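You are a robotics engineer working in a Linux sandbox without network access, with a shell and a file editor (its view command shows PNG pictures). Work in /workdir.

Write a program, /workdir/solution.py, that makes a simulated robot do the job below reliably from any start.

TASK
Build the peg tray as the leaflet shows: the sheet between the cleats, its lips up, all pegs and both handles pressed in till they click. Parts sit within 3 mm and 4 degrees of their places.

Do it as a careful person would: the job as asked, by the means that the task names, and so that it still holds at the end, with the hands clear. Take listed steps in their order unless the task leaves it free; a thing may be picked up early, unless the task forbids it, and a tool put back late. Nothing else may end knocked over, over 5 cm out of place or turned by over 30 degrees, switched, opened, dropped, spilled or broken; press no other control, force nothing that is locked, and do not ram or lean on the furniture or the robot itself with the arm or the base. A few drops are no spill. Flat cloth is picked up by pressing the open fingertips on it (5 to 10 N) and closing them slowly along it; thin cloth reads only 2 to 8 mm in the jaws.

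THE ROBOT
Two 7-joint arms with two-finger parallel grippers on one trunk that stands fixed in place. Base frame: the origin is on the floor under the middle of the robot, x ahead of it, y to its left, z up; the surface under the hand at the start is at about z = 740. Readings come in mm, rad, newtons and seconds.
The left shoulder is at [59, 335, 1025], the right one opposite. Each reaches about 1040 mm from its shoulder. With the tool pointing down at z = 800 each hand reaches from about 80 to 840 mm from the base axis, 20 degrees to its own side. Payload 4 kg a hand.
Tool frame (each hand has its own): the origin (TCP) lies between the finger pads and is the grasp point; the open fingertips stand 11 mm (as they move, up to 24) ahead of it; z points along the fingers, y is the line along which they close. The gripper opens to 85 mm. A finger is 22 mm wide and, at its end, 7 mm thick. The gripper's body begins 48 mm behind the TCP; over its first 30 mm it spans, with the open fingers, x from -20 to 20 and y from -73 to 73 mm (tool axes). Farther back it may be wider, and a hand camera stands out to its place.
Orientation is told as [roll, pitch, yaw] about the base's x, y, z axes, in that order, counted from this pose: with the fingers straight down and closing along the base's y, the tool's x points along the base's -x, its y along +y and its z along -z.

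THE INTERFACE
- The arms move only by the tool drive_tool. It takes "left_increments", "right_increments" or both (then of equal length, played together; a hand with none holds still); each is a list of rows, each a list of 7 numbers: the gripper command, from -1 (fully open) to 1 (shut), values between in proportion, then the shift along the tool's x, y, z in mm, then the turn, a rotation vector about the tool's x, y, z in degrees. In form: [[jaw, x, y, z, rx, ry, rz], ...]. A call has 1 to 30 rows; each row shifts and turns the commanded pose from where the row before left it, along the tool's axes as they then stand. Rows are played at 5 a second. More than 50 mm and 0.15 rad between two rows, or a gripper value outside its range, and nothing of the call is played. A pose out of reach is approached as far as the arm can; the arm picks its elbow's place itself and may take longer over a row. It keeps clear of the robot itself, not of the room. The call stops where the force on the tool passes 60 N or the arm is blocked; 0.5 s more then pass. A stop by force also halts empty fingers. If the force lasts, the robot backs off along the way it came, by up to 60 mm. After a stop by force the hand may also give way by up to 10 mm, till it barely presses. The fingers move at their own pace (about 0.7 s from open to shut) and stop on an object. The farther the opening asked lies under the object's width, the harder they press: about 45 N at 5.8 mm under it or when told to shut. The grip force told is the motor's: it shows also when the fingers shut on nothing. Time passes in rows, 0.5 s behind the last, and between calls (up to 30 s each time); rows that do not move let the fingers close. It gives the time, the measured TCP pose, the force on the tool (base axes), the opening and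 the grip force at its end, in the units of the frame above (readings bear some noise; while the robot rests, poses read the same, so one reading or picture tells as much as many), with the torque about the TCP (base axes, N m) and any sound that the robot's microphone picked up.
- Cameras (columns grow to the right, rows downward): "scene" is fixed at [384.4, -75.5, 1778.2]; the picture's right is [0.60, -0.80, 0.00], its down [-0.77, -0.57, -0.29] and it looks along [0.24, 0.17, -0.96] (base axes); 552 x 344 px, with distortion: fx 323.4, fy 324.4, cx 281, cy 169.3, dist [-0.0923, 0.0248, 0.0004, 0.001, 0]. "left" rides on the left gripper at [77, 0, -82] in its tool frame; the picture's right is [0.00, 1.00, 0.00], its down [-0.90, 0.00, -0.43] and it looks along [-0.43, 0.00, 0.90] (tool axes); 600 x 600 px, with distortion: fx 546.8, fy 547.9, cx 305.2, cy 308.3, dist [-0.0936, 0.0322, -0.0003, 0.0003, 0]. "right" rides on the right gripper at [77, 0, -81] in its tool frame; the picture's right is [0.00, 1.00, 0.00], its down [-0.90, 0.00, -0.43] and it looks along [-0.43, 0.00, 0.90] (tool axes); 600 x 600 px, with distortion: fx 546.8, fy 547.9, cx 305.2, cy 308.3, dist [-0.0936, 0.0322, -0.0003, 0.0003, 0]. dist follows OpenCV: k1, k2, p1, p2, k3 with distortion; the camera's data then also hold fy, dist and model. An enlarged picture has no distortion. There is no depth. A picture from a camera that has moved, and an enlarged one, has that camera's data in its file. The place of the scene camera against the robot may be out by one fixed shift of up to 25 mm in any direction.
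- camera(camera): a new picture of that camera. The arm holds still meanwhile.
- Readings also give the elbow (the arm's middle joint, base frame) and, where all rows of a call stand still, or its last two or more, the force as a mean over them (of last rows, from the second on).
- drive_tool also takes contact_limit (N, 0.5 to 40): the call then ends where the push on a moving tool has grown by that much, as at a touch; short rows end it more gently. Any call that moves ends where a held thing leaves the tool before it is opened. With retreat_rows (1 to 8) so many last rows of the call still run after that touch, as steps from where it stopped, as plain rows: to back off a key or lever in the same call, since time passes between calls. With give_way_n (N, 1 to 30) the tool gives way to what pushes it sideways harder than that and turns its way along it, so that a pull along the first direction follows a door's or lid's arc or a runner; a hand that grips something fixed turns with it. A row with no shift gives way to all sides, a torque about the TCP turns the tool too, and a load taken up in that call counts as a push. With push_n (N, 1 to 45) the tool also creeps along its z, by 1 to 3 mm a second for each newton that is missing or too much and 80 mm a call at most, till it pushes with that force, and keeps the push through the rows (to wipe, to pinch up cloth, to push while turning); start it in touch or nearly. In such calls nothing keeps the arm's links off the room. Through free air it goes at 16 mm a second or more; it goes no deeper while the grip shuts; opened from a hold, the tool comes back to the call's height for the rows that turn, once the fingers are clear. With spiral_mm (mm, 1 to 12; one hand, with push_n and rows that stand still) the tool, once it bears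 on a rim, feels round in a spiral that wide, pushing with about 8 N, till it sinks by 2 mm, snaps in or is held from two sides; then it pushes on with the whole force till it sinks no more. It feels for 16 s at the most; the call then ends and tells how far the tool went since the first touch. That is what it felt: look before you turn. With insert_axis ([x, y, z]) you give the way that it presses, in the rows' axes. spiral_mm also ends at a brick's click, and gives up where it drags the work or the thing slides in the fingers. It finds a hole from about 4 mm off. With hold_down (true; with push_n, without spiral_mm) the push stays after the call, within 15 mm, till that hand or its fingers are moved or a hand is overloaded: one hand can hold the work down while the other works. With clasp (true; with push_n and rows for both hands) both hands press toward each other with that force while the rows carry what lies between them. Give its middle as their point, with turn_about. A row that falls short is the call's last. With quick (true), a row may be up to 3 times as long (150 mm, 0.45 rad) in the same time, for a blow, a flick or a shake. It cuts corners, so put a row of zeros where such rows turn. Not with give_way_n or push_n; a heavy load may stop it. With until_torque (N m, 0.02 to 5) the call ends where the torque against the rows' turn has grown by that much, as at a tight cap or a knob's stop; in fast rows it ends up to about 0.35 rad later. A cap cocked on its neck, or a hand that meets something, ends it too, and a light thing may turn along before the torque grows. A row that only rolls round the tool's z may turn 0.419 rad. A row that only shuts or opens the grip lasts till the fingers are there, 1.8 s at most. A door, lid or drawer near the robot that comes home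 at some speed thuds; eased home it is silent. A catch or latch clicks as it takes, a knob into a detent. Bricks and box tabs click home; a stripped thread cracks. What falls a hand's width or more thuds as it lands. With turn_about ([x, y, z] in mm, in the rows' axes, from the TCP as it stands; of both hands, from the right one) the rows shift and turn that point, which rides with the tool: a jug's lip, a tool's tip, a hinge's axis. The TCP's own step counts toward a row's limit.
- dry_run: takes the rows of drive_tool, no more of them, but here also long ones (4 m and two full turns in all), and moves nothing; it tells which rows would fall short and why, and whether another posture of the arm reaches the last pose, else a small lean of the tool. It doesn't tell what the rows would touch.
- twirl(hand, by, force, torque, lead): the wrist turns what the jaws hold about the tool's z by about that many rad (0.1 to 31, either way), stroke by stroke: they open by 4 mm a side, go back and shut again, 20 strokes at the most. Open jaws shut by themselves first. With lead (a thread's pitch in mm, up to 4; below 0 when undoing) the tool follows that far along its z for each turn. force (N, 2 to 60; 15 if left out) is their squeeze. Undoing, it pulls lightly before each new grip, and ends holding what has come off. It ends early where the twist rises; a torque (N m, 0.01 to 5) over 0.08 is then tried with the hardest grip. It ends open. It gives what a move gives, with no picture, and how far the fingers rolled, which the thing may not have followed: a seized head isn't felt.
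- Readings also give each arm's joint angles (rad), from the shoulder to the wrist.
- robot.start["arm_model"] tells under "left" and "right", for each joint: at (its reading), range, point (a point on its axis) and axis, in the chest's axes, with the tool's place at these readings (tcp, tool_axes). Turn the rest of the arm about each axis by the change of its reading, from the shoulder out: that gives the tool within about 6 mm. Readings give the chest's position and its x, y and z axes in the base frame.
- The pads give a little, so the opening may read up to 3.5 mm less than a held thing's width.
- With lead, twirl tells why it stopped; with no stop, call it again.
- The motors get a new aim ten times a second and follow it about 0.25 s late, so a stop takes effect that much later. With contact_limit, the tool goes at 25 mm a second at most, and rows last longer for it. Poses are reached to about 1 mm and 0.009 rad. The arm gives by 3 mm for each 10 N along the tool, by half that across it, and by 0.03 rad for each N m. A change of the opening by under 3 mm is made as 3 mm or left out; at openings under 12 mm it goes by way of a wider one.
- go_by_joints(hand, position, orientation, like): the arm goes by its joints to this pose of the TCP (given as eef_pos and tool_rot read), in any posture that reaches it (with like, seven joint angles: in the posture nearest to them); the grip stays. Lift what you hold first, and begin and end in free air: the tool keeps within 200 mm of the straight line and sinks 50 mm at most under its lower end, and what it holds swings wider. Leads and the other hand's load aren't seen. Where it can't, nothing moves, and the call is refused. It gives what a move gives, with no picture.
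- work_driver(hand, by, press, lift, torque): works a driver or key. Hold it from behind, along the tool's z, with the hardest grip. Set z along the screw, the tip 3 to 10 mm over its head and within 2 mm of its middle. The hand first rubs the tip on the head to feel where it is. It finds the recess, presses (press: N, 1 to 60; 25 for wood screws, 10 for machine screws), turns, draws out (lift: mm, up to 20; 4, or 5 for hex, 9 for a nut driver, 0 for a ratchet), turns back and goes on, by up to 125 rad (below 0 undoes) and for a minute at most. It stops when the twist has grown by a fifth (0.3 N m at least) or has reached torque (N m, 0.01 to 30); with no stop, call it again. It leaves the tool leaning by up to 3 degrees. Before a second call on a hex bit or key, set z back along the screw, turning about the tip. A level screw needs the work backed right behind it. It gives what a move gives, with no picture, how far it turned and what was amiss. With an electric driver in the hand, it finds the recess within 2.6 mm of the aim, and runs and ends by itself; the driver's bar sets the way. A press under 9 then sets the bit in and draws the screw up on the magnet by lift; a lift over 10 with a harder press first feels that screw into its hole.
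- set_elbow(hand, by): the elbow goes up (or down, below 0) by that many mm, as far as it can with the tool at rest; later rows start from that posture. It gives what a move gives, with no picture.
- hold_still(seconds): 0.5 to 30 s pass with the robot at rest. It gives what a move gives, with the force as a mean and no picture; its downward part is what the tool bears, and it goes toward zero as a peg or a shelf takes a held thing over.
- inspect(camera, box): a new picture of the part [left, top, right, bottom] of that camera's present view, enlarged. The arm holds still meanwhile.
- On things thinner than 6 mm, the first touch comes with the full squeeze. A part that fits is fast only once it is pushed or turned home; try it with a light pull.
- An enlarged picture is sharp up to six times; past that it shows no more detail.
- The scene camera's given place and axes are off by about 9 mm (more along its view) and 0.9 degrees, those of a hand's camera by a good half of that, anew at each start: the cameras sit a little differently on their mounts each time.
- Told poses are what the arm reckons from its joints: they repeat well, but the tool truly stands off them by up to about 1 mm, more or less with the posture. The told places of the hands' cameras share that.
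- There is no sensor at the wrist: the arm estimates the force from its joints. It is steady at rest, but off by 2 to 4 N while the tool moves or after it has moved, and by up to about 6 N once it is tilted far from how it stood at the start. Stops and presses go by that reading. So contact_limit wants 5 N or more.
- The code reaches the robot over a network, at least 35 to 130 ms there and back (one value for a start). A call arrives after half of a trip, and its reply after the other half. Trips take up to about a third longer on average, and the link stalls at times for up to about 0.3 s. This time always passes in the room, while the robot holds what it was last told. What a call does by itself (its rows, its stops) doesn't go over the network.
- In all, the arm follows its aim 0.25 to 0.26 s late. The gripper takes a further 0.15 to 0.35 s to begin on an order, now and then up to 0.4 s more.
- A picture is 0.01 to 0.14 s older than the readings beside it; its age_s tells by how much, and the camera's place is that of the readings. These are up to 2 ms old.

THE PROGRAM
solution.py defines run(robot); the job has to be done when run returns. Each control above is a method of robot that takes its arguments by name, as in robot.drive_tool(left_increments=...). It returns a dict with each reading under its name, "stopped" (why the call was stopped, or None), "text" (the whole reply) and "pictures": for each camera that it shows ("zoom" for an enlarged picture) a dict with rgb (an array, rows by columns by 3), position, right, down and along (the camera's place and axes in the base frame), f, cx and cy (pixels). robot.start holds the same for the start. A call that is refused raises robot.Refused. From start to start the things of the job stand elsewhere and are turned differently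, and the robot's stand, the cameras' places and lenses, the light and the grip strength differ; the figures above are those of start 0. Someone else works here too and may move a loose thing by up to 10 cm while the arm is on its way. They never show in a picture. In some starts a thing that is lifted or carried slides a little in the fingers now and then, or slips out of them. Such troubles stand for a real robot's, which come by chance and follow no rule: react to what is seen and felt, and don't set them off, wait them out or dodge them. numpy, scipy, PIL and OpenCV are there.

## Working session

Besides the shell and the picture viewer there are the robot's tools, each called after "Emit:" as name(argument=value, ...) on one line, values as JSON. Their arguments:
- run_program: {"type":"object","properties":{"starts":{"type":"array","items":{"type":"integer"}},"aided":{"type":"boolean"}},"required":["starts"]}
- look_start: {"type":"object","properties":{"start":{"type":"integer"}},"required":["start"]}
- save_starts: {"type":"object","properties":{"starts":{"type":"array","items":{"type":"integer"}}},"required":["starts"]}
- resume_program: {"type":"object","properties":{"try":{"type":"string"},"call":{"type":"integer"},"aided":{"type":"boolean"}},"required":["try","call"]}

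Start 0 reads:
time_s: 0.0
left_eef_pos: [514.3, 173.9, 1005.1]
left_tool_rot: [0.0, 0.0, 0.0]
left_contact_force: [0.0, 0.0, 0.0]
left_moment: [0.0, 0.0, 0.0]
left_opening: 85.1
left_grasp_force: 0.0
left_joint angles: [-0.171, 0.581, -0.857, 1.401, 0.438, 1.356, 2.447]
left_elbow: [283.0, 376.0, 1379.0]
right_eef_pos: [492.8, -230.1, 1051.7]
right_tool_rot: [0.0, -0.001, -0.001]
right_contact_force: [0.0, 0.0, 0.0]
right_moment: [0.0, 0.0, 0.0]
right_opening: 85.1
right_grasp_force: 0.1
right_joint angles: [-0.454, 0.567, -1.168, 1.417, 0.52, 1.491, 2.447]
right_elbow: [255.2, -434.8, 1383.0]
chest position: [-0.0, 0.0, 1024.8]
chest axes: [[1.0, 0.0, 0.0], [0.0, 1.0, 0.0], [0.0, 0.0, 1.0]]
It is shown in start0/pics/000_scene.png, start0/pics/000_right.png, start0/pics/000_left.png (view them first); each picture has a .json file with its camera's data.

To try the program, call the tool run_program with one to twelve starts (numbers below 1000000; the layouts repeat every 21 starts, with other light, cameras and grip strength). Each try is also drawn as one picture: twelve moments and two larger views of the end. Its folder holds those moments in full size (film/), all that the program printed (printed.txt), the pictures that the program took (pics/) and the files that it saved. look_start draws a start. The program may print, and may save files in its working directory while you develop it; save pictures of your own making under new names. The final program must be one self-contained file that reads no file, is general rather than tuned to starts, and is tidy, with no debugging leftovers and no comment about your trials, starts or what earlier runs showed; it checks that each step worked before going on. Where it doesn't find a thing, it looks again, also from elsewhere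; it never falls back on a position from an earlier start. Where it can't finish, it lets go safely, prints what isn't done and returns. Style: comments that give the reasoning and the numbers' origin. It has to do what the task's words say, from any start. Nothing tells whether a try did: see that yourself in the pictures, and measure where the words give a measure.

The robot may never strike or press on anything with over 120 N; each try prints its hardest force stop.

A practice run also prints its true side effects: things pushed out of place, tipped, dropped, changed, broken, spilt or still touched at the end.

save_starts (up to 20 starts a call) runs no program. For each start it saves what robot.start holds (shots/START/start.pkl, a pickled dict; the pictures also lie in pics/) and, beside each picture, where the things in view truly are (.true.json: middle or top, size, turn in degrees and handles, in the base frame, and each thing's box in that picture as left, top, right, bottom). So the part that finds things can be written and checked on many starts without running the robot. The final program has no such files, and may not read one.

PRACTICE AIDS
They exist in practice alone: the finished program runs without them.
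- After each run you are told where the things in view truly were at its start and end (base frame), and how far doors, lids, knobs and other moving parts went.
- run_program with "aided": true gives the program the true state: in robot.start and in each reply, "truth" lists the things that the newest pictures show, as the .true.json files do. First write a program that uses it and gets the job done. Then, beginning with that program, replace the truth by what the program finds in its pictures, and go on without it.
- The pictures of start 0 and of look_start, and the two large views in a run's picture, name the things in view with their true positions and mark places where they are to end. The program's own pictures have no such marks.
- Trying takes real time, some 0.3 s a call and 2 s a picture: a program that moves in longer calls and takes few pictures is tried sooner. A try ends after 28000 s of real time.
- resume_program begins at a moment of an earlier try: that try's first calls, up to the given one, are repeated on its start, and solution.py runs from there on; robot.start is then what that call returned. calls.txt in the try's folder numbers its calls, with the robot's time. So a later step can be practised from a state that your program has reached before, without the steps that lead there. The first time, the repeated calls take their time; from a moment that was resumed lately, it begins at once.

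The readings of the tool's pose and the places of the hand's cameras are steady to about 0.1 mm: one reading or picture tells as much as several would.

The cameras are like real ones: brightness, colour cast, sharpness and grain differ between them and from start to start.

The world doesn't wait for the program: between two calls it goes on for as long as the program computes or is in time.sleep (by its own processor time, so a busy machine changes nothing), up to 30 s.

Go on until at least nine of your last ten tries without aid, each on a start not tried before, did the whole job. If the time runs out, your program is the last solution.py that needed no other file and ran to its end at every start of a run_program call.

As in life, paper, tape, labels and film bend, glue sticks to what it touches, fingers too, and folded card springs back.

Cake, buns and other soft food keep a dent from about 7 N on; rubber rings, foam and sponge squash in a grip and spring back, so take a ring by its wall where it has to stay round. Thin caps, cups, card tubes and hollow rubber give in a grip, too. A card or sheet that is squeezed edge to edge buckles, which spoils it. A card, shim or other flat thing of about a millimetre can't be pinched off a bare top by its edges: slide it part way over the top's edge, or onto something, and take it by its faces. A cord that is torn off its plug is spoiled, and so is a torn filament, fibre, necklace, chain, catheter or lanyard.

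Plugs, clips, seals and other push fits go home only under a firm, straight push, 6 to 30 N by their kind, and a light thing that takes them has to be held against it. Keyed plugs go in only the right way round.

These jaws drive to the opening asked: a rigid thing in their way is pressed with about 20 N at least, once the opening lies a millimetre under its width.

```bash
cd /workdir; ls -laR . | head -50; cat start0/pics/*.json; nproc; free -g; python3 -c "import cv2, scipy, numpy; print(cv2.__version__, scipy.__version__, numpy.__version__)"
```

```text
.:
total 16
drwxr-xr-x  4 agent agent 4096 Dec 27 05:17 .
drwxr-xr-x 22 root  root  4096 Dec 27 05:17 ..
drwxr-xr-x  2 agent agent 4096 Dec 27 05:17 pics
drwxr-xr-x  3 agent agent 4096 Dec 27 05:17 start0

./pics:
total 8
drwxr-xr-x 2 agent agent 4096 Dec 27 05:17 .
drwxr-xr-x 4 agent agent 4096 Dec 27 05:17 ..

./start0:
total 12
drwxr-xr-x 3 agent agent 4096 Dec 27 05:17 .
drwxr-xr-x 4 agent agent 4096 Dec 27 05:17 ..
drwxr-xr-x 2 agent agent 4096 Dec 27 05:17 pics

./start0/pics:
total 1144
drwxr-xr-x 2 agent agent   4096 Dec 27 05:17 .
drwxr-xr-x 3 agent agent   4096 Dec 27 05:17 ..
-rw-r--r-- 1 agent agent    274 Jan  1  1970 000_left.json
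-rw-r--r-- 1 agent agent 380415 Jan  1  1970 000_left.png
-rw-r--r-- 1 agent agent    272 Jan  1  1970 000_right.json
-rw-r--r-- 1 agent agent 471737 Jan  1  1970 000_right.png
-rw-r--r-- 1 agent agent    273 Jan  1  1970 000_scene.json
-rw-r--r-- 1 agent agent 294410 Jan  1  1970 000_scene.png
{"position": [438.1, 174.0, 1086.1], "right": [-0.0002, 1.0, -0.0012], "down": [0.9032, 0.0008, 0.4293], "along": [0.4293, -0.0011, -0.9032], "f": 546.8, "cx": 305.2, "cy": 308.3, "fy": 547.9, "dist": [-0.0936, 0.0322, -0.0003, 0.0003, 0], "model": "radial", "age_s": 0.051}{"position": [415.8, -230.2, 1133.1], "right": [0.0001, 1.0, -0.0013], "down": [0.9019, 0.0005, 0.432], "along": [0.432, -0.0013, -0.9019], "f": 546.8, "cx": 305.2, "cy": 308.3, "fy": 547.9, "dist": [-0.0936, 0.0322, -0.0003, 0.0003, 0], "model": "radial", "age_s": 0.048}{"position": [384.4, -75.5, 1778.2], "right": [0.5969, -0.8023, 0.0], "down": [-0.7671, -0.5707, -0.2931], "along": [0.2352, 0.1749, -0.9561], "f": 323.4, "cx": 281.0, "cy": 169.3, "fy": 324.4, "dist": [-0.0923, 0.0248, 0.0004, 0.001, 0], "model": "radial", "age_s": 0.065}2
               total        used        free      shared  buff/cache   available
Mem:               3           0           3           0           0           3
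Swap:              0           0           0
4.12.0 1.16.1 2.3.5
```

View /workdir/start0/pics/000_scene.png

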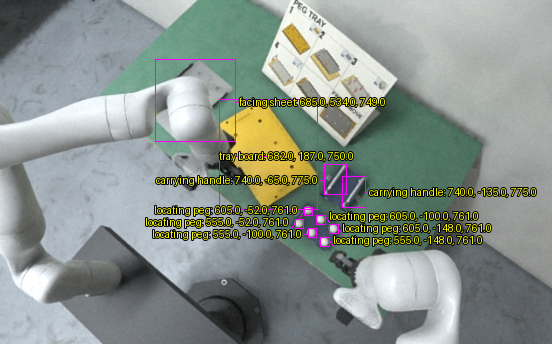

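View /workdir/start0/pics/000_right.png

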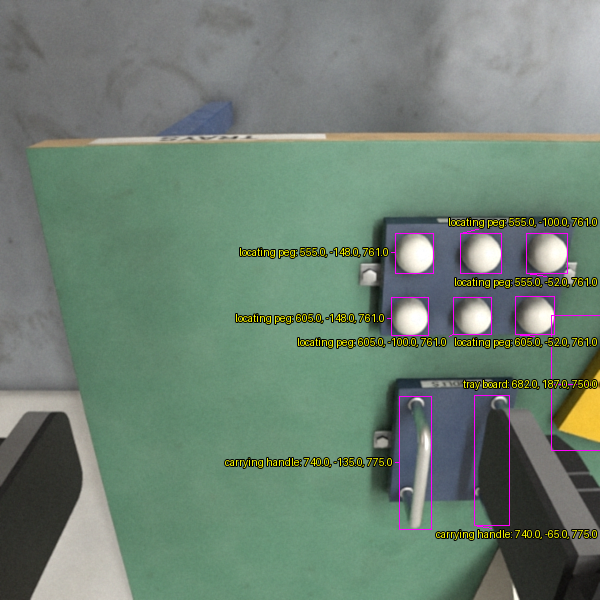

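View /workdir/start0/pics/000_left.png

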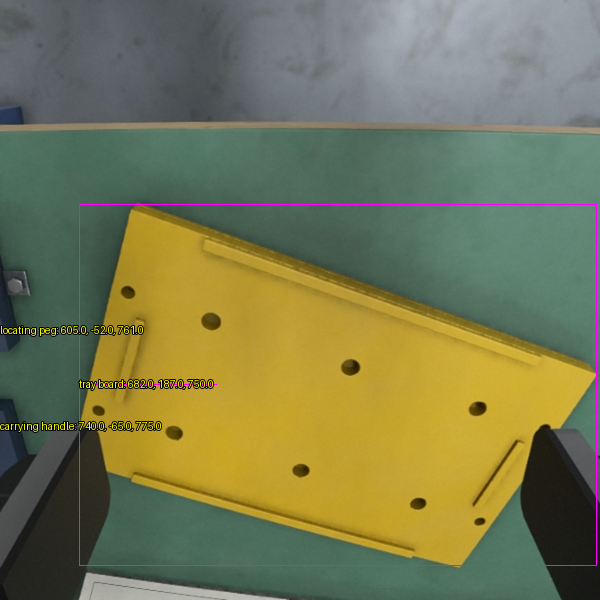

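Emit:
save_starts(starts=[0,1,2,3,4,5,6,7,8,9,10,11,12,13,14,15,16,17,18,19])

```text
shots/0: start.pkl, pics/000_scene.true.json, pics/000_right.true.json, pics/000_left.true.json
shots/1: start.pkl, pics/000_scene.true.json, pics/000_right.true.json, pics/000_left.true.json
shots/2: start.pkl, pics/000_scene.true.json, pics/000_right.true.json, pics/000_left.true.json
shots/3: start.pkl, pics/000_scene.true.json, pics/000_right.true.json, pics/000_left.true.json
shots/4: start.pkl, pics/000_scene.true.json, pics/000_right.true.json, pics/000_left.true.json
shots/5: start.pkl, pics/000_scene.true.json, pics/000_right.true.json, pics/000_left.true.json
shots/6: start.pkl, pics/000_scene.true.json, pics/000_right.true.json, pics/000_left.true.json
shots/7: start.pkl, pics/000_scene.true.json, pics/000_right.true.json, pics/000_left.true.json
shots/8: start.pkl, pics/000_scene.true.json, pics/000_right.true.json, pics/000_left.true.json
shots/9: start.pkl, pics/000_scene.true.json, pics/000_right.true.json, pics/000_left.true.json
shots/10: start.pkl, pics/000_scene.true.json, pics/000_right.true.json, pics/000_left.true.json
shots/11: start.pkl, pics/000_scene.true.json, pics/000_right.true.json, pics/000_left.true.json
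shots/12: start.pkl, pics/000_scene.true.json, pics/000_right.true.json, pics/000_left.true.json
shots/13: start.pkl, pics/000_scene.true.json, pics/000_right.true.json, pics/000_left.true.json
shots/14: start.pkl, pics/000_scene.true.json, pics/000_right.true.json, pics/000_left.true.json
shots/15: start.pkl, pics/000_scene.true.json, pics/000_right.true.json, pics/000_left.true.json
shots/16: start.pkl, pics/000_scene.true.json, pics/000_right.true.json, pics/000_left.true.json
shots/17: start.pkl, pics/000_scene.true.json, pics/000_right.true.json, pics/000_left.true.json
shots/18: start.pkl, pics/000_scene.true.json, pics/000_right.true.json, pics/000_left.true.json
shots/19: start.pkl, pics/000_scene.true.json, pics/000_right.true.json, pics/000_left.true.json
```

```bash
cd /workdir; ls shots/0 shots/0/pics; cat shots/0/pics/000_scene.true.json; echo; python3 -c "
import pickle
s=pickle.load(open('shots/0/start.pkl','rb'))
for k,v in s.items():
    if k=='pictures':
        for c,p in v.items(): print(c,{a:(b.shape if a=='rgb' else b) for a,b in p.items()})
    else: print(k,repr(v))
"
python3 -c "
from PIL import Image
for g in range(4):
    im=Image.new('RGB',(552*3,344*2))
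    for i in range(5):
        im.paste(Image.open(f'shots/{g*5+i}/pics/000_scene.png'),((i%3)*552,(i//3)*344))
    im.save(f'/tmp/m{g}.png')
"
```

```text
shots/0:
pics
start.pkl

shots/0/pics:
000_left.json
000_left.png
000_left.true.json
000_right.json
000_right.png
000_right.true.json
000_scene.json
000_scene.png
000_scene.true.json
{"time_s": 0.0, "things": [{"name": "tray board", "centre": [682.0, 187.0, 750.0], "size": [336.0, 210.0, 20.0], "yaw": -110.0, "tilt": 0, "foot_top_z": [740.0, 760.0], "box": [219, 99, 317, 209]}, {"name": "facing sheet", "centre": [685.0, 534.0, 749.0], "size": [280.0, 190.0, 18.0], "yaw": 174.0, "tilt": 0, "foot_top_z": [740.0, 758.0], "box": [155, 59, 235, 141]}, {"name": "locating peg", "centre": [555.0, -52.0, 761.0], "size": [26.0, 26.0, 33.0], "yaw": -90.0, "tilt": 0, "foot_top_z": [745.0, 778.0], "box": [295, 219, 303, 228]}, {"name": "locating peg", "centre": [555.0, -100.0, 761.0], "size": [26.0, 26.0, 33.0], "yaw": -90.0, "tilt": 0, "foot_top_z": [745.0, 778.0], "box": [308, 228, 316, 237]}, {"name": "locating peg", "centre": [555.0, -148.0, 761.0], "size": [26.0, 26.0, 33.0], "yaw": -90.0, "tilt": 0, "foot_top_z": [745.0, 778.0], "box": [320, 237, 329, 246]}, {"name": "locating peg", "centre": [605.0, -52.0, 761.0], "size": [26.0, 26.0, 33.0], "yaw": -90.0, "tilt": 0, "foot_top_z": [745.0, 778.0], "box": [304, 207, 312, 215]}, {"name": "locating peg", "centre": [605.0, -100.0, 761.0], "size": [26.0, 26.0, 33.0], "yaw": -90.0, "tilt": 0, "foot_top_z": [745.0, 778.0], "box": [316, 215, 325, 224]}, {"name": "locating peg", "centre": [605.0, -148.0, 761.0], "size": [26.0, 26.0, 33.0], "yaw": -90.0, "tilt": 0, "foot_top_z": [745.0, 778.0], "box": [329, 224, 338, 233]}, {"name": "carrying handle", "centre": [740.0, -65.0, 775.0],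 "size": [13.0, 113.0, 60.0], "yaw": -90.0, "tilt": 0, "foot_top_z": [745.0, 805.0], "box": [324, 164, 346, 194]}, {"name": "carrying handle", "centre": [740.0, -135.0, 775.0], "size": [13.0, 113.0, 60.0], "yaw": -90.0, "tilt": 0, "foot_top_z": [745.0, 805.0], "box": [342, 176, 365, 207]}]}
stopped None
text 'time_s: 0.0\nleft_eef_pos: [514.3, 173.9, 1005.1]\nleft_tool_rot: [0.0, 0.0, 0.0]\nleft_contact_force: [0.0, 0.0, 0.0]\nleft_moment: [0.0, 0.0, 0.0]\nleft_opening: 85.1\nleft_grasp_force: 0.0\nleft_joint angles: [-0.171, 0.581, -0.857, 1.401, 0.438, 1.356, 2.447]\nleft_elbow: [283.0, 376.0, 1379.0]\nright_eef_pos: [492.8, -230.1, 1051.7]\nright_tool_rot: [0.0, -0.001, -0.001]\nright_contact_force: [0.0, 0.0, 0.0]\nright_moment: [0.0, 0.0, 0.0]\nright_opening: 85.1\nright_grasp_force: 0.1\nright_joint angles: [-0.454, 0.567, -1.168, 1.417, 0.52, 1.491, 2.447]\nright_elbow: [255.2, -434.8, 1383.0]\nchest position: [-0.0, 0.0, 1024.8]\nchest axes: [[1.0, 0.0, 0.0], [0.0, 1.0, 0.0], [0.0, 0.0, 1.0]]'
time_s 0.0
left_eef_pos [514.3, 173.9, 1005.1]
left_tool_rot [0.0, 0.0, 0.0]
left_contact_force [0.0, 0.0, 0.0]
left_moment [0.0, 0.0, 0.0]
left_opening 85.1
left_grasp_force 0.0
left_joint angles [-0.171, 0.581, -0.857, 1.401, 0.438, 1.356, 2.447]
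left_elbow [283.0, 376.0, 1379.0]
right_eef_pos [492.8, -230.1, 1051.7]
right_tool_rot [0.0, -0.001, -0.001]
right_contact_force [0.0, 0.0, 0.0]
right_moment [0.0, 0.0, 0.0]
right_opening 85.1
right_grasp_force 0.1
right_joint angles [-0.454, 0.567, -1.168, 1.417, 0.52, 1.491, 2.447]
right_elbow [255.2, -434.8, 1383.0]
chest position [-0.0, 0.0, 1024.8]
chest axes [[1.0, 0.0, 0.0], [0.0, 1.0, 0.0], [0.0, 0.0, 1.0]]
scene {'position': array([ 384.4,  -75.5, 1778.2]), 'right': array([ 0.5969, -0.8023,  0.    ]), 'down': array([-0.7671, -0.5707, -0.2931]), 'along': array([ 0.2352,  0.1749, -0.9561]), 'f': 323.4, 'cx': 281.0, 'cy': 169.3, 'fy': 324.4, 'dist': array([-0.0923,  0.0248,  0.0004,  0.001 ,  0.    ]), 'model': 'radial', 'age_s': 0.065, 'rgb': (344, 552, 3)}
right {'position': array([ 415.8, -230.2, 1133.1]), 'right': array([ 1.0e-04,  1.0e+00, -1.3e-03]), 'down': array([9.019e-01, 5.000e-04, 4.320e-01]), 'along': array([ 0.432 , -0.0013, -0.9019]), 'f': 546.8, 'cx': 305.2, 'cy': 308.3, 'fy': 547.9, 'dist': array([-0.0936,  0.0322, -0.0003,  0.0003,  0.    ]), 'model': 'radial', 'age_s': 0.048, 'rgb': (600, 600, 3)}
left {'position': array([ 438.1,  174. , 1086.1]), 'right': array([-2.0e-04,  1.0e+00, -1.2e-03]), 'down': array([9.032e-01, 8.000e-04, 4.293e-01]), 'along': array([ 0.4293, -0.0011, -0.9032]), 'f': 546.8, 'cx': 305.2, 'cy': 308.3, 'fy': 547.9, 'dist': array([-0.0936,  0.0322, -0.0003,  0.0003,  0.    ]), 'model': 'radial', 'age_s': 0.051, 'rgb': (600, 600, 3)}
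arm_model {'left': {'at': [-0.17139, 0.58172, -0.85713, 1.4015, 0.43878, 1.35595, 2.44608], 'range': [[-3.05433, 3.05433], [-2.19911, 2.19911], [-3.05433, 3.05433], [0.03491, 2.53073], [-3.05433, 3.05433], [-2.04204, 2.04204], [-3.05433, 3.05433]], 'point': [[60.0, 330.0, -128.4], [59.1, 335.3, 0.0], [171.9, 361.3, 175.8], [282.5, 376.2, 354.2], [435.5, 240.8, 312.3], [514.8, 174.3, 289.7], [514.6, 174.1, 122.2]], 'axis': [[0.0, 0.0, -1.0], [-0.1705, 0.9854, 0.0], [0.5414, 0.0937, 0.8355], [0.5108, 0.7527, -0.4154], [0.7495, -0.6266, -0.2137], [0.6414, 0.7672, -0.0004], [-0.0006, 0.0, -1.0]], 'slides': [False, False, False, False, False, False, False], 'tcp': [514.5, 174.1, -19.8], 'tool_axes': [[-1.0, 0.0008, 0.0006], [0.0008, 1.0, 0.0], [-0.0006, 0.0, -1.0]]}, 'right': {'at': [-0.45361, 0.56741, -1.16728, 1.41668, 0.52011, 1.48964, 2.4466], 'range': [[-3.05433, 3.05433], [-2.19911, 2.19911], [-3.05433, 3.05433], [0.03491, 2.53073], [-3.05433, 3.05433], [-2.04204, 2.04204], [-3.05433, 3.05433]], 'point': [[60.0, -330.0, -128.4], [57.6, -334.8, 0.0], [156.5, -390.1, 177.4], [254.8, -435.2, 358.0], [411.2, -298.0, 344.6], [492.3, -230.3, 336.3], [492.5, -230.2, 168.8]], 'axis': [[0.0, 0.0, 1.0], [0.4382, 0.8989, 0.0], [-0.4831, 0.2355, -0.8433], [-0.5251, 0.6928, 0.4943], [-0.7665, -0.6374, 0.0791], [-0.6394, 0.7688, -0.0013], [-0.0023, -0.0003, 1.0]], 'slides': [False, False, False, False, False, False, False], 'tcp': [492.9, -230.1, 26.8], 'tool_axes': [[-1.0, 0.0013, -0.0023], [0.0013, 1.0, 0.0003], [0.0023, 0.0003, -1.0]]}}
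```

View /tmp/m0.png

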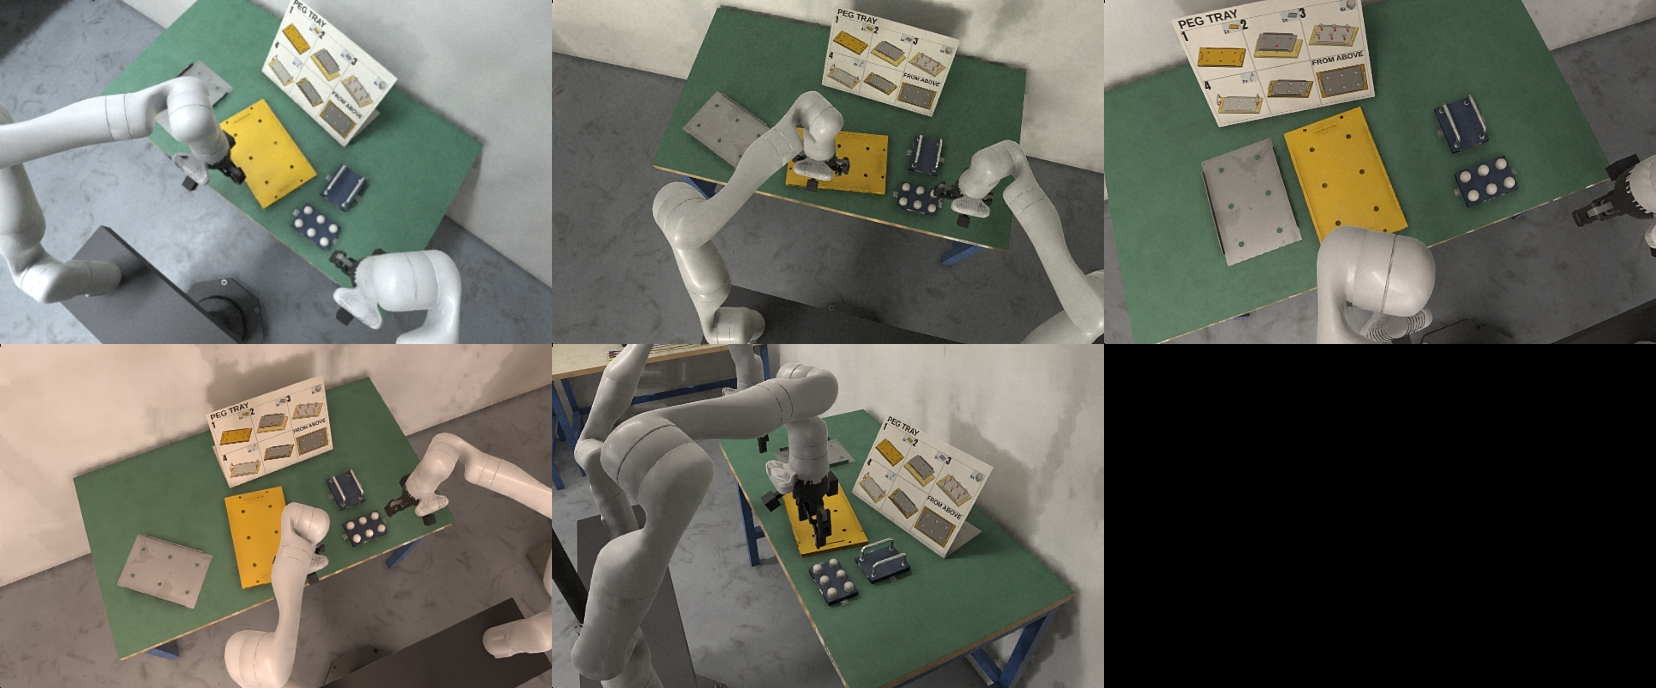

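View /tmp/m1.png

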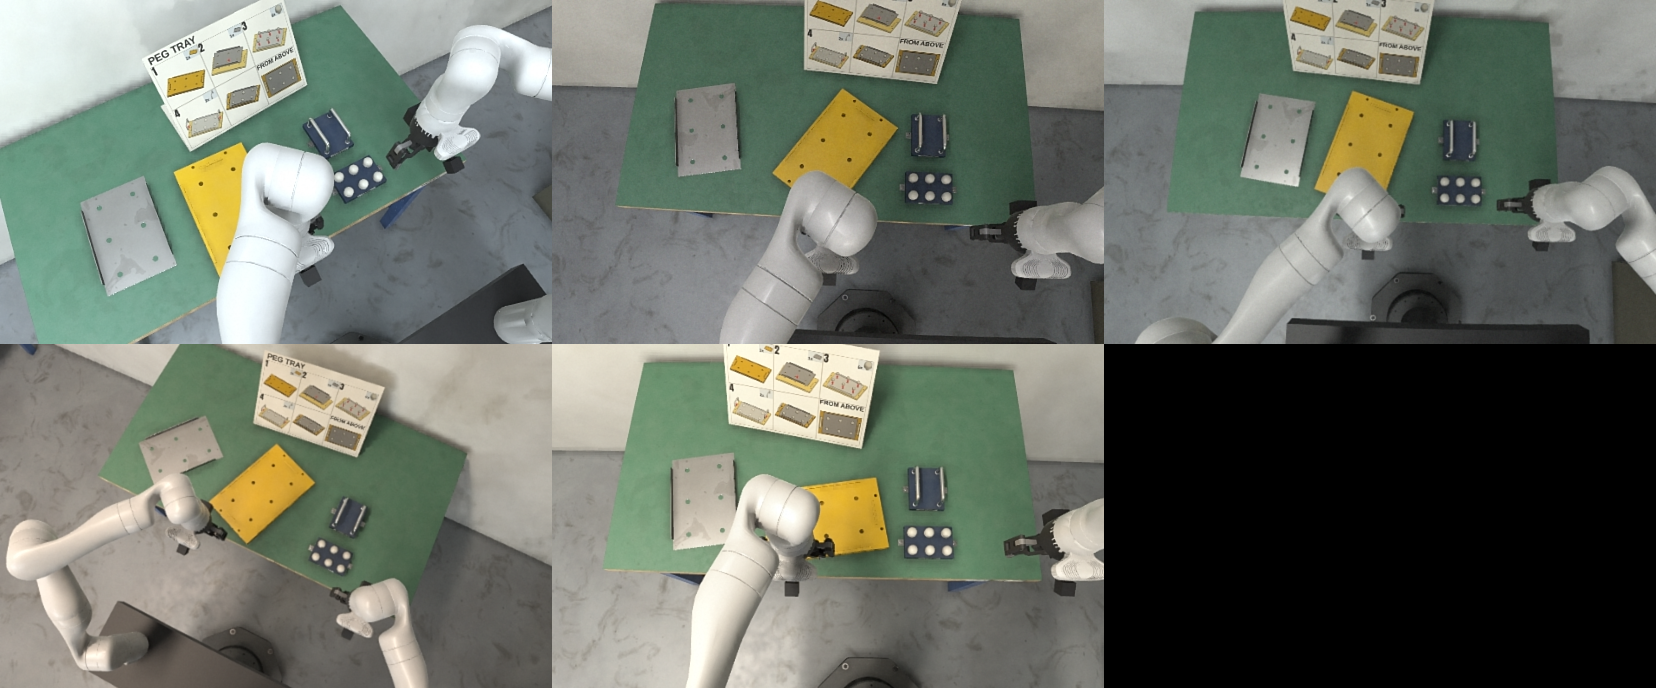

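View /tmp/m2.png

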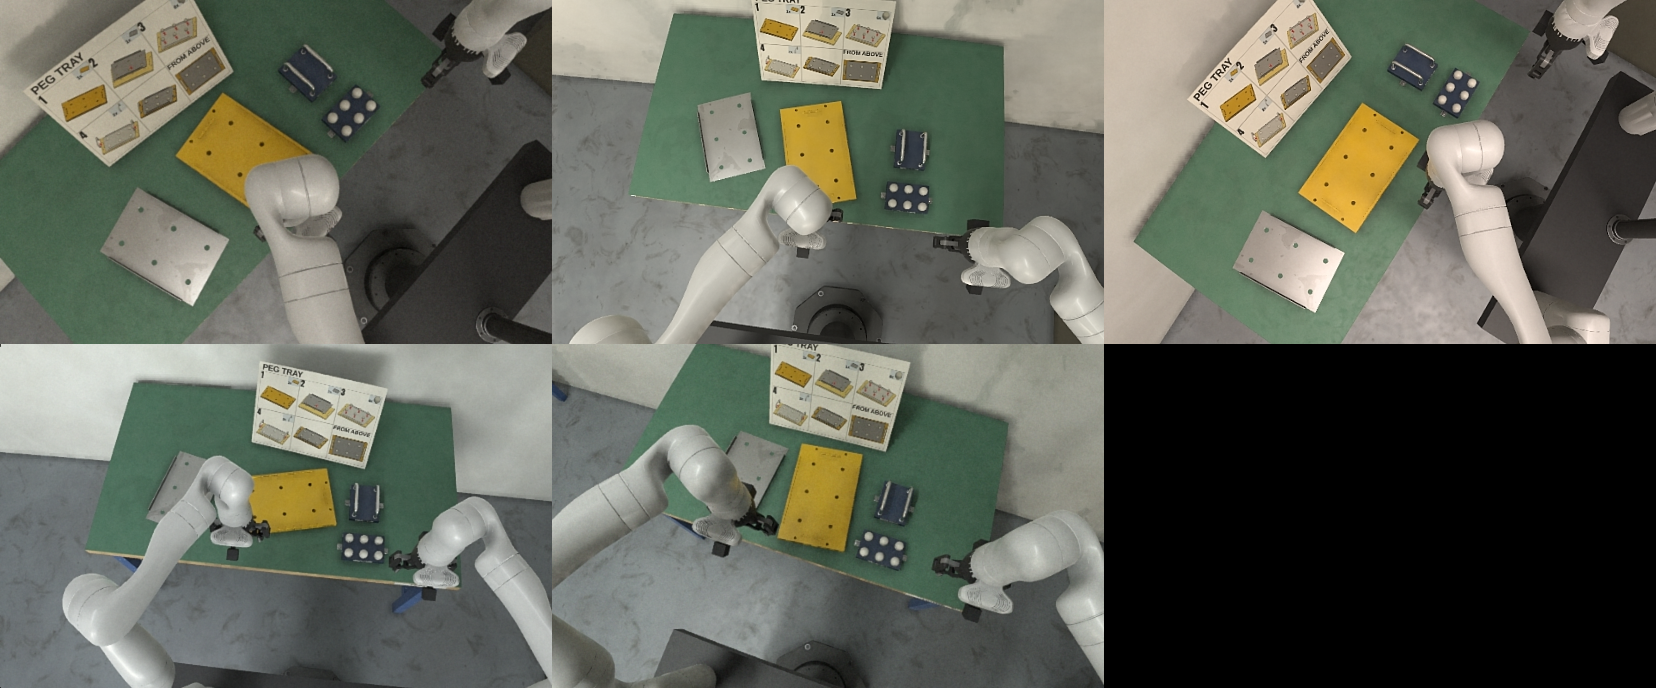

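View /tmp/m3.png

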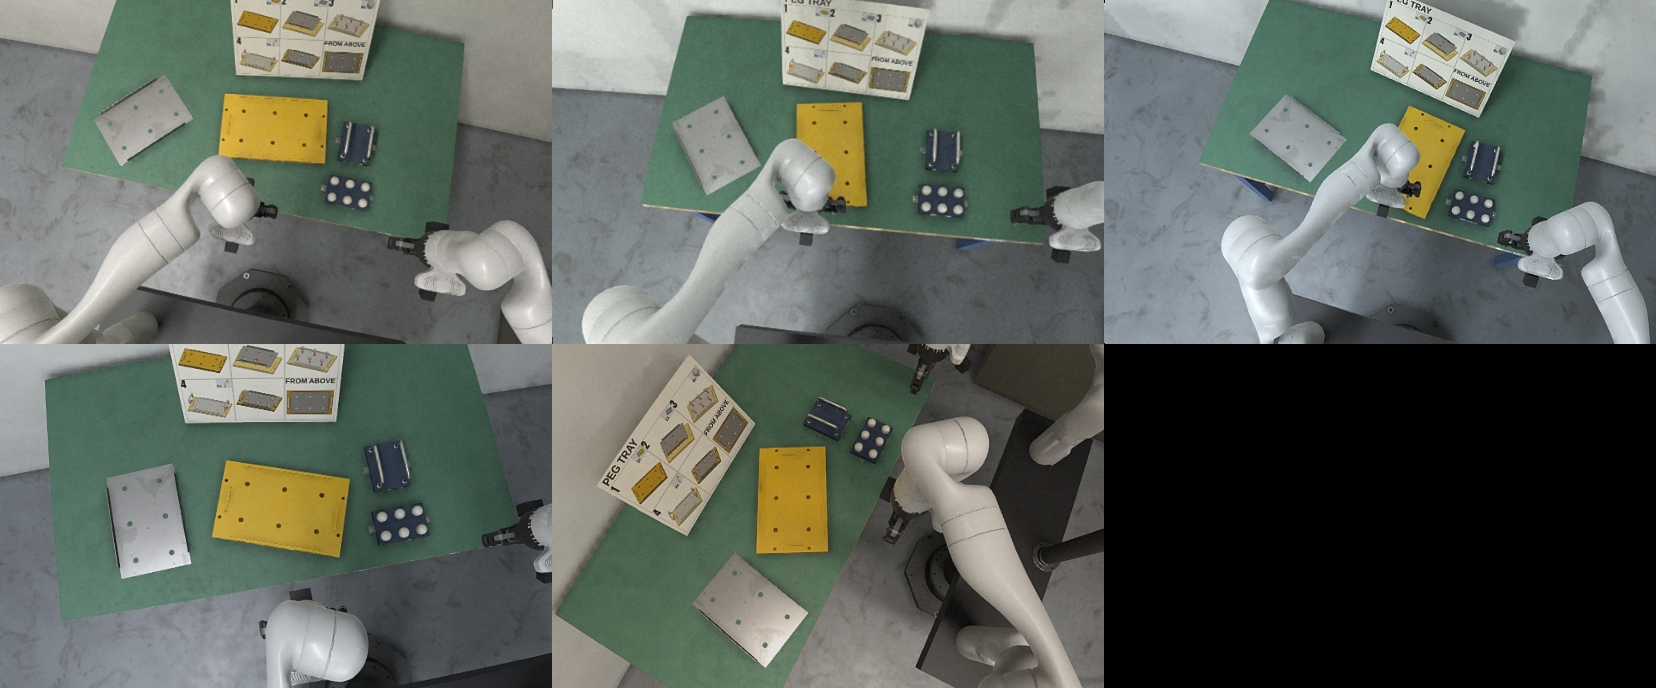

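```bash
cd /workdir; python3 -c "
import pickle,json
for i in range(20):
    s=pickle.load(open(f'shots/{i}/start.pkl','rb'))
    th={}
    for c in ['scene','left','right']:
        for t in json.load(open(f'shots/{i}/pics/000_{c}.true.json'))['things']:
            th[(t['name'],tuple(t['centre']))]=t
    print(i,s['left_eef_pos'],s['right_eef_pos'],s['left_tool_rot'],s['pictures']['scene']['position'],s['pictures']['scene']['f'],s['pictures']['left']['f'],s['pictures']['left']['rgb'].shape)
    n=0
    for k,t in th.items():
        if t['name']=='locating peg':
            n+=1
            if n not in (1,6): continue
        print('    ',t['name'],t['centre'],t['size'],t['yaw'],t['tilt'],t['foot_top_z'])
"
```

```text
0 [514.3, 173.9, 1005.1] [492.8, -230.1, 1051.7] [0.0, 0.0, 0.0] [ 384.4  -75.5 1778.2] 323.4 546.8 (600, 600, 3)
     tray board [682.0, 187.0, 750.0] [336.0, 210.0, 20.0] -110.0 0 [740.0, 760.0]
     facing sheet [685.0, 534.0, 749.0] [280.0, 190.0, 18.0] 174.0 0 [740.0, 758.0]
     locating peg [555.0, -52.0, 761.0] [26.0, 26.0, 33.0] -90.0 0 [745.0, 778.0]
     locating peg [605.0, -148.0, 761.0] [26.0, 26.0, 33.0] -90.0 0 [745.0, 778.0]
     carrying handle [740.0, -65.0, 775.0] [13.0, 113.0, 60.0] -90.0 0 [745.0, 805.0]
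     carrying handle [740.0, -135.0, 775.0] [13.0, 113.0, 60.0] -90.0 0 [745.0, 805.0]
1 [500.9, 208.1, 1057.9] [516.1, -169.8, 1008.6] [0.0, 0.002, 0.0] [ 154.1  106.  2123.1] 429.6 546.8 (600, 600, 3)
     tray board [651.0, 194.0, 750.0] [336.0, 210.0, 20.0] -82.0 0 [740.0, 760.0]
     facing sheet [670.0, 601.0, 749.0] [280.0, 190.0, 18.0] 67.0 0 [740.0, 758.0]
     locating peg [555.0, -52.0, 761.0] [26.0, 26.0, 33.0] -90.0 0 [745.0, 778.0]
     locating peg [605.0, -148.0, 761.0] [26.0, 26.0, 33.0] -90.0 0 [745.0, 778.0]
     carrying handle [740.0, -65.0, 775.0] [13.0, 113.0, 60.0] -90.0 0 [745.0, 805.0]
     carrying handle [740.0, -135.0, 775.0] [13.0, 113.0, 60.0] -90.0 0 [745.0, 805.0]
2 [425.2, 174.9, 1074.0] [408.1, -211.2, 1088.8] [0.0, 0.0, 0.0] [ 398.2  175.9 1780.9] 429.6 546.8 (600, 600, 3)
     tray board [705.0, 181.0, 750.0] [336.0, 210.0, 20.0] 1.0 0 [740.0, 760.0]
     facing sheet [738.0, 419.0, 749.0] [280.0, 190.0, 18.0] -179.0 0 [740.0, 758.0]
     locating peg [555.0, -102.0, 761.0] [26.0, 26.0, 33.0] -90.0 0 [745.0, 778.0]
     locating peg [605.0, -198.0, 761.0] [26.0, 26.0, 33.0] -90.0 0 [745.0, 778.0]
     carrying handle [740.0, -115.0, 775.0] [13.0, 113.0, 60.0] -90.0 0 [745.0, 805.0]
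     carrying handle [740.0, -185.0, 775.0] [13.0, 113.0, 60.0] -90.0 0 [745.0, 805.0]
3 [504.7, 202.1, 986.3] [523.8, -144.9, 1015.9] [0.0, 0.0, 0.0] [ 208.7  405.5 2177.5] 429.6 546.8 (600, 600, 3)
     tray board [693.0, 244.0, 750.0] [336.0, 210.0, 20.0] 170.0 0 [740.0, 760.0]
     facing sheet [705.0, 599.0, 749.0] [280.0, 190.0, 18.0] -128.0 0 [740.0, 758.0]
     locating peg [555.0, -52.0, 761.0] [26.0, 26.0, 33.0] -90.0 0 [745.0, 778.0]
     locating peg [605.0, -148.0, 761.0] [26.0, 26.0, 33.0] -90.0 0 [745.0, 778.0]
     carrying handle [740.0, -65.0, 775.0] [13.0, 113.0, 60.0] -90.0 0 [745.0, 805.0]
     carrying handle [740.0, -135.0, 775.0] [13.0, 113.0, 60.0] -90.0 0 [745.0, 805.0]
4 [505.3, 200.5, 1029.0] [483.9, -247.1, 1059.3] [0.0, 0.0, 0.0] [ 242.8 -856.  1655.1] 429.6 546.8 (600, 600, 3)
     tray board [669.0, 129.0, 750.0] [336.0, 210.0, 20.0] -99.0 0 [740.0, 760.0]
     facing sheet [792.0, 478.0, 749.0] [280.0, 190.0, 18.0] -1.0 0 [740.0, 758.0]
     locating peg [555.0, -102.0, 761.0] [26.0, 26.0, 33.0] -90.0 0 [745.0, 778.0]
     locating peg [605.0, -198.0, 761.0] [26.0, 26.0, 33.0] -90.0 0 [745.0, 778.0]
     carrying handle [740.0, -115.0, 775.0] [13.0, 113.0, 60.0] -90.0 0 [745.0, 805.0]
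     carrying handle [740.0, -185.0, 775.0] [13.0, 113.0, 60.0] -90.0 0 [745.0, 805.0]
5 [445.6, 114.8, 1056.8] [494.0, -227.5, 1022.0] [0.0, -0.001, 0.0] [ 295.2  220.9 1791. ] 407.7 546.8 (600, 600, 3)
     tray board [671.0, 146.0, 750.0] [336.0, 210.0, 20.0] -2.0 0 [740.0, 760.0]
     facing sheet [744.0, 428.0, 749.0] [280.0, 190.0, 18.0] -3.0 0 [740.0, 758.0]
     locating peg [555.0, -152.0, 761.0] [26.0, 26.0, 33.0] -90.0 0 [745.0, 778.0]
     locating peg [605.0, -248.0, 761.0] [26.0, 26.0, 33.0] -90.0 0 [745.0, 778.0]
     carrying handle [740.0, -165.0, 775.0] [13.0, 113.0, 60.0] -90.0 0 [745.0, 805.0]
     carrying handle [740.0, -235.0, 775.0] [13.0, 113.0, 60.0] -90.0 0 [745.0, 805.0]
6 [425.9, 174.1, 1065.5] [431.1, -161.0, 1062.4] [0.002, 0.0, 0.0] [ 372.   176.2 1828.9] 365.6 546.8 (600, 600, 3)
     tray board [679.0, 174.0, 750.0] [336.0, 210.0, 20.0] 145.0 0 [740.0, 760.0]
     facing sheet [732.0, 572.0, 749.0] [280.0, 190.0, 18.0] -170.0 0 [740.0, 758.0]
     locating peg [555.0, -52.0, 761.0] [26.0, 26.0, 33.0] -90.0 0 [745.0, 778.0]
     locating peg [605.0, -148.0, 761.0] [26.0, 26.0, 33.0] -90.0 0 [745.0, 778.0]
     carrying handle [740.0, -65.0, 775.0] [13.0, 113.0, 60.0] -90.0 0 [745.0, 805.0]
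     carrying handle [740.0, -135.0, 775.0] [13.0, 113.0, 60.0] -90.0 0 [745.0, 805.0]
7 [500.3, 211.8, 1022.0] [522.5, -146.6, 990.7] [0.0, -0.002, 0.0] [ 472.7  183.5 1816.9] 343.2 546.8 (600, 600, 3)
     tray board [698.0, 247.0, 750.0] [336.0, 210.0, 20.0] -18.0 0 [740.0, 760.0]
     facing sheet [727.0, 528.0, 749.0] [280.0, 190.0, 18.0] 173.0 0 [740.0, 758.0]
     locating peg [555.0, -2.0, 761.0] [26.0, 26.0, 33.0] -90.0 0 [745.0, 778.0]
     locating peg [605.0, -98.0, 761.0] [26.0, 26.0, 33.0] -90.0 0 [745.0, 778.0]
     carrying handle [740.0, -15.0, 775.0] [13.0, 113.0, 60.0] -90.0 0 [745.0, 805.0]
     carrying handle [740.0, -85.0, 775.0] [13.0, 113.0, 60.0] -90.0 0 [745.0, 805.0]
8 [494.8, 224.4, 1046.1] [486.3, -242.4, 1035.2] [0.0, 0.0, 0.0] [ 370.1  -71.6 2175.8] 401.0 546.8 (600, 600, 3)
     tray board [738.0, 173.0, 750.0] [336.0, 210.0, 20.0] -22.0 0 [740.0, 760.0]
     facing sheet [758.0, 534.0, 749.0] [280.0, 190.0, 18.0] -41.0 0 [740.0, 758.0]
     locating peg [605.0, -102.0, 761.0] [26.0, 26.0, 33.0] -90.0 0 [745.0, 778.0]
     locating peg [655.0, -198.0, 761.0] [26.0, 26.0, 33.0] -90.0 0 [745.0, 778.0]
     carrying handle [790.0, -115.0, 775.0] [13.0, 113.0, 60.0] -90.0 0 [745.0, 805.0]
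     carrying handle [790.0, -185.0, 775.0] [13.0, 113.0, 60.0] -90.0 0 [745.0, 805.0]
9 [488.3, 238.3, 1021.9] [492.2, -230.9, 1064.0] [0.0, 0.0, 0.0] [ 323.6  174.6 1817.5] 390.3 546.8 (600, 600, 3)
     tray board [639.0, 195.0, 750.0] [336.0, 210.0, 20.0] -81.0 0 [740.0, 760.0]
     facing sheet [694.0, 549.0, 749.0] [280.0, 190.0, 18.0] 9.0 0 [740.0, 758.0]
     locating peg [555.0, -52.0, 761.0] [26.0, 26.0, 33.0] -90.0 0 [745.0, 778.0]
     locating peg [605.0, -148.0, 761.0] [26.0, 26.0, 33.0] -90.0 0 [745.0, 778.0]
     carrying handle [740.0, -65.0, 775.0] [13.0, 113.0, 60.0] -90.0 0 [745.0, 805.0]
     carrying handle [740.0, -135.0, 775.0] [13.0, 113.0, 60.0] -90.0 0 [745.0, 805.0]
10 [515.7, 173.0, 1039.0] [488.1, -239.2, 1060.6] [0.0, 0.0, -0.002] [ 482.6  229.9 1817.3] 418.2 546.8 (600, 600, 3)
     tray board [682.0, 126.0, 750.0] [336.0, 210.0, 20.0] 10.0 0 [740.0, 760.0]
     facing sheet [687.0, 440.0, 749.0] [280.0, 190.0, 18.0] 16.0 0 [740.0, 758.0]
     locating peg [555.0, -102.0, 761.0] [26.0, 26.0, 33.0] -90.0 0 [745.0, 778.0]
     locating peg [605.0, -198.0, 761.0] [26.0, 26.0, 33.0] -90.0 0 [745.0, 778.0]
     carrying handle [740.0, -115.0, 775.0] [13.0, 113.0, 60.0] -90.0 0 [745.0, 805.0]
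     carrying handle [740.0, -185.0, 775.0] [13.0, 113.0, 60.0] -90.0 0 [745.0, 805.0]
11 [527.7, 129.8, 1015.0] [494.2, -226.1, 1018.5] [0.0, 0.0, 0.0] [ 466.2   67.7 1820.9] 331.2 546.8 (600, 600, 3)
     tray board [743.0, 156.0, 750.0] [336.0, 210.0, 20.0] 15.0 0 [740.0, 760.0]
     facing sheet [771.0, 458.0, 749.0] [280.0, 190.0, 18.0] 21.0 0 [740.0, 758.0]
     locating peg [605.0, -102.0, 761.0] [26.0, 26.0, 33.0] -90.0 0 [745.0, 778.0]
     locating peg [655.0, -198.0, 761.0] [26.0, 26.0, 33.0] -90.0 0 [745.0, 778.0]
     carrying handle [790.0, -115.0, 775.0] [13.0, 113.0, 60.0] -90.0 0 [745.0, 805.0]
     carrying handle [790.0, -185.0, 775.0] [13.0, 113.0, 60.0] -90.0 0 [745.0, 805.0]
12 [497.8, 218.2, 1021.9] [439.9, -131.4, 1082.8] [-0.002, 0.002, 0.002] [ 503.6  378.6 1852.9] 370.4 546.8 (600, 600, 3)
     tray board [711.0, 255.0, 750.0] [336.0, 210.0, 20.0] -92.0 0 [740.0, 760.0]
     facing sheet [738.0, 602.0, 749.0] [280.0, 190.0, 18.0] 6.0 0 [740.0, 758.0]
     locating peg [555.0, -52.0, 761.0] [26.0, 26.0, 33.0] -90.0 0 [745.0, 778.0]
     locating peg [605.0, -148.0, 761.0] [26.0, 26.0, 33.0] -90.0 0 [745.0, 778.0]
     carrying handle [740.0, -65.0, 775.0] [13.0, 113.0, 60.0] -90.0 0 [745.0, 805.0]
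     carrying handle [740.0, -135.0, 775.0] [13.0, 113.0, 60.0] -90.0 0 [745.0, 805.0]
13 [478.4, 257.7, 1057.2] [424.9, -175.2, 1087.7] [0.002, 0.0, 0.0] [ 121.5   99.  2091.3] 429.6 546.8 (600, 600, 3)
     tray board [719.0, 179.0, 750.0] [336.0, 210.0, 20.0] 102.0 0 [740.0, 760.0]
     facing sheet [725.0, 514.0, 749.0] [280.0, 190.0, 18.0] -14.0 0 [740.0, 758.0]
     locating peg [555.0, -52.0, 761.0] [26.0, 26.0, 33.0] -90.0 0 [745.0, 778.0]
     locating peg [605.0, -148.0, 761.0] [26.0, 26.0, 33.0] -90.0 0 [745.0, 778.0]
     carrying handle [740.0, -65.0, 775.0] [13.0, 113.0, 60.0] -90.0 0 [745.0, 805.0]
     carrying handle [740.0, -135.0, 775.0] [13.0, 113.0, 60.0] -90.0 0 [745.0, 805.0]
14 [471.3, 270.0, 1032.1] [502.4, -207.4, 1036.0] [0.002, 0.0, 0.0] [ 314.4   40.6 1753. ] 332.5 546.8 (600, 600, 3)
     tray board [694.0, 180.0, 750.0] [336.0, 210.0, 20.0] 7.0 0 [740.0, 760.0]
     facing sheet [692.0, 449.0, 749.0] [280.0, 190.0, 18.0] 175.0 0 [740.0, 758.0]
     locating peg [555.0, -2.0, 761.0] [26.0, 26.0, 33.0] -90.0 0 [745.0, 778.0]
     locating peg [605.0, -98.0, 761.0] [26.0, 26.0, 33.0] -90.0 0 [745.0, 778.0]
     carrying handle [740.0, -15.0, 775.0] [13.0, 113.0, 60.0] -90.0 0 [745.0, 805.0]
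     carrying handle [740.0, -85.0, 775.0] [13.0, 113.0, 60.0] -90.0 0 [745.0, 805.0]
15 [454.7, 70.2, 1035.8] [439.6, -320.2, 1049.6] [-0.002, -0.002, 0.002] [ 420.9  -14.3 1862. ] 359.9 546.8 (600, 600, 3)
     tray board [737.0, 67.0, 750.0] [336.0, 210.0, 20.0] 97.0 0 [740.0, 760.0]
     facing sheet [686.0, 496.0, 749.0] [280.0, 190.0, 18.0] -44.0 0 [740.0, 758.0]
     locating peg [555.0, -152.0, 761.0] [26.0, 26.0, 33.0] -90.0 0 [745.0, 778.0]
     locating peg [605.0, -248.0, 761.0] [26.0, 26.0, 33.0] -90.0 0 [745.0, 778.0]
     carrying handle [740.0, -165.0, 775.0] [13.0, 113.0, 60.0] -90.0 0 [745.0, 805.0]
     carrying handle [740.0, -235.0, 775.0] [13.0, 113.0, 60.0] -90.0 0 [745.0, 805.0]
16 [477.0, 259.8, 1007.0] [486.4, -242.8, 1035.3] [0.002, 0.0, 0.0] [ 304.4  185.9 1879. ] 384.0 546.8 (600, 600, 3)
     tray board [699.0, 248.0, 750.0] [336.0, 210.0, 20.0] 7.0 0 [740.0, 760.0]
     facing sheet [698.0, 619.0, 749.0] [280.0, 190.0, 18.0] 36.0 0 [740.0, 758.0]
     locating peg [555.0, -52.0, 761.0] [26.0, 26.0, 33.0] -90.0 0 [745.0, 778.0]
     locating peg [605.0, -148.0, 761.0] [26.0, 26.0, 33.0] -90.0 0 [745.0, 778.0]
     carrying handle [740.0, -65.0, 775.0] [13.0, 113.0, 60.0] -90.0 0 [745.0, 805.0]
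     carrying handle [740.0, -135.0, 775.0] [13.0, 113.0, 60.0] -90.0 0 [745.0, 805.0]
17 [504.7, 201.2, 1018.6] [436.1, -147.2, 1079.3] [0.0, 0.0, 0.0] [ 233.5  130.3 2120. ] 429.6 546.8 (600, 600, 3)
     tray board [686.0, 162.0, 750.0] [336.0, 210.0, 20.0] -10.0 0 [740.0, 760.0]
     facing sheet [660.0, 575.0, 749.0] [280.0, 190.0, 18.0] -112.0 0 [740.0, 758.0]
     locating peg [555.0, -2.0, 761.0] [26.0, 26.0, 33.0] -90.0 0 [745.0, 778.0]
     locating peg [605.0, -98.0, 761.0] [26.0, 26.0, 33.0] -90.0 0 [745.0, 778.0]
     carrying handle [740.0, -15.0, 775.0] [13.0, 113.0, 60.0] -90.0 0 [745.0, 805.0]
     carrying handle [740.0, -85.0, 775.0] [13.0, 113.0, 60.0] -90.0 0 [745.0, 805.0]
18 [408.9, 209.1, 1088.8] [488.0, -239.6, 999.8] [-0.002, -0.004, 0.0] [ 460.1  233.2 1852.1] 423.4 546.8 (600, 600, 3)
     tray board [677.0, 202.0, 750.0] [336.0, 210.0, 20.0] 71.0 0 [740.0, 760.0]
     facing sheet [709.0, 561.0, 749.0] [280.0, 190.0, 18.0] -177.0 0 [740.0, 758.0]
     locating peg [555.0, -52.0, 761.0] [26.0, 26.0, 33.0] -90.0 0 [745.0, 778.0]
     locating peg [605.0, -148.0, 761.0] [26.0, 26.0, 33.0] -90.0 0 [745.0, 778.0]
     carrying handle [740.0, -65.0, 775.0] [13.0, 113.0, 60.0] -90.0 0 [745.0, 805.0]
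     carrying handle [740.0, -135.0, 775.0] [13.0, 113.0, 60.0] -90.0 0 [745.0, 805.0]
19 [414.8, 198.4, 1083.7] [509.4, -189.2, 1012.4] [0.002, 0.0, 0.002] [ 456.7  423.9 1802.3] 363.3 546.8 (600, 600, 3)
     tray board [713.0, 188.0, 750.0] [336.0, 210.0, 20.0] -61.0 0 [740.0, 760.0]
     facing sheet [667.0, 532.0, 749.0] [280.0, 190.0, 18.0] -11.0 0 [740.0, 758.0]
     locating peg [555.0, -52.0, 761.0] [26.0, 26.0, 33.0] -90.0 0 [745.0, 778.0]
     locating peg [605.0, -148.0, 761.0] [26.0, 26.0, 33.0] -90.0 0 [745.0, 778.0]
     carrying handle [740.0, -65.0, 775.0] [13.0, 113.0, 60.0] -90.0 0 [745.0, 805.0]
     carrying handle [740.0, -135.0, 775.0] [13.0, 113.0, 60.0] -90.0 0 [745.0, 805.0]
```

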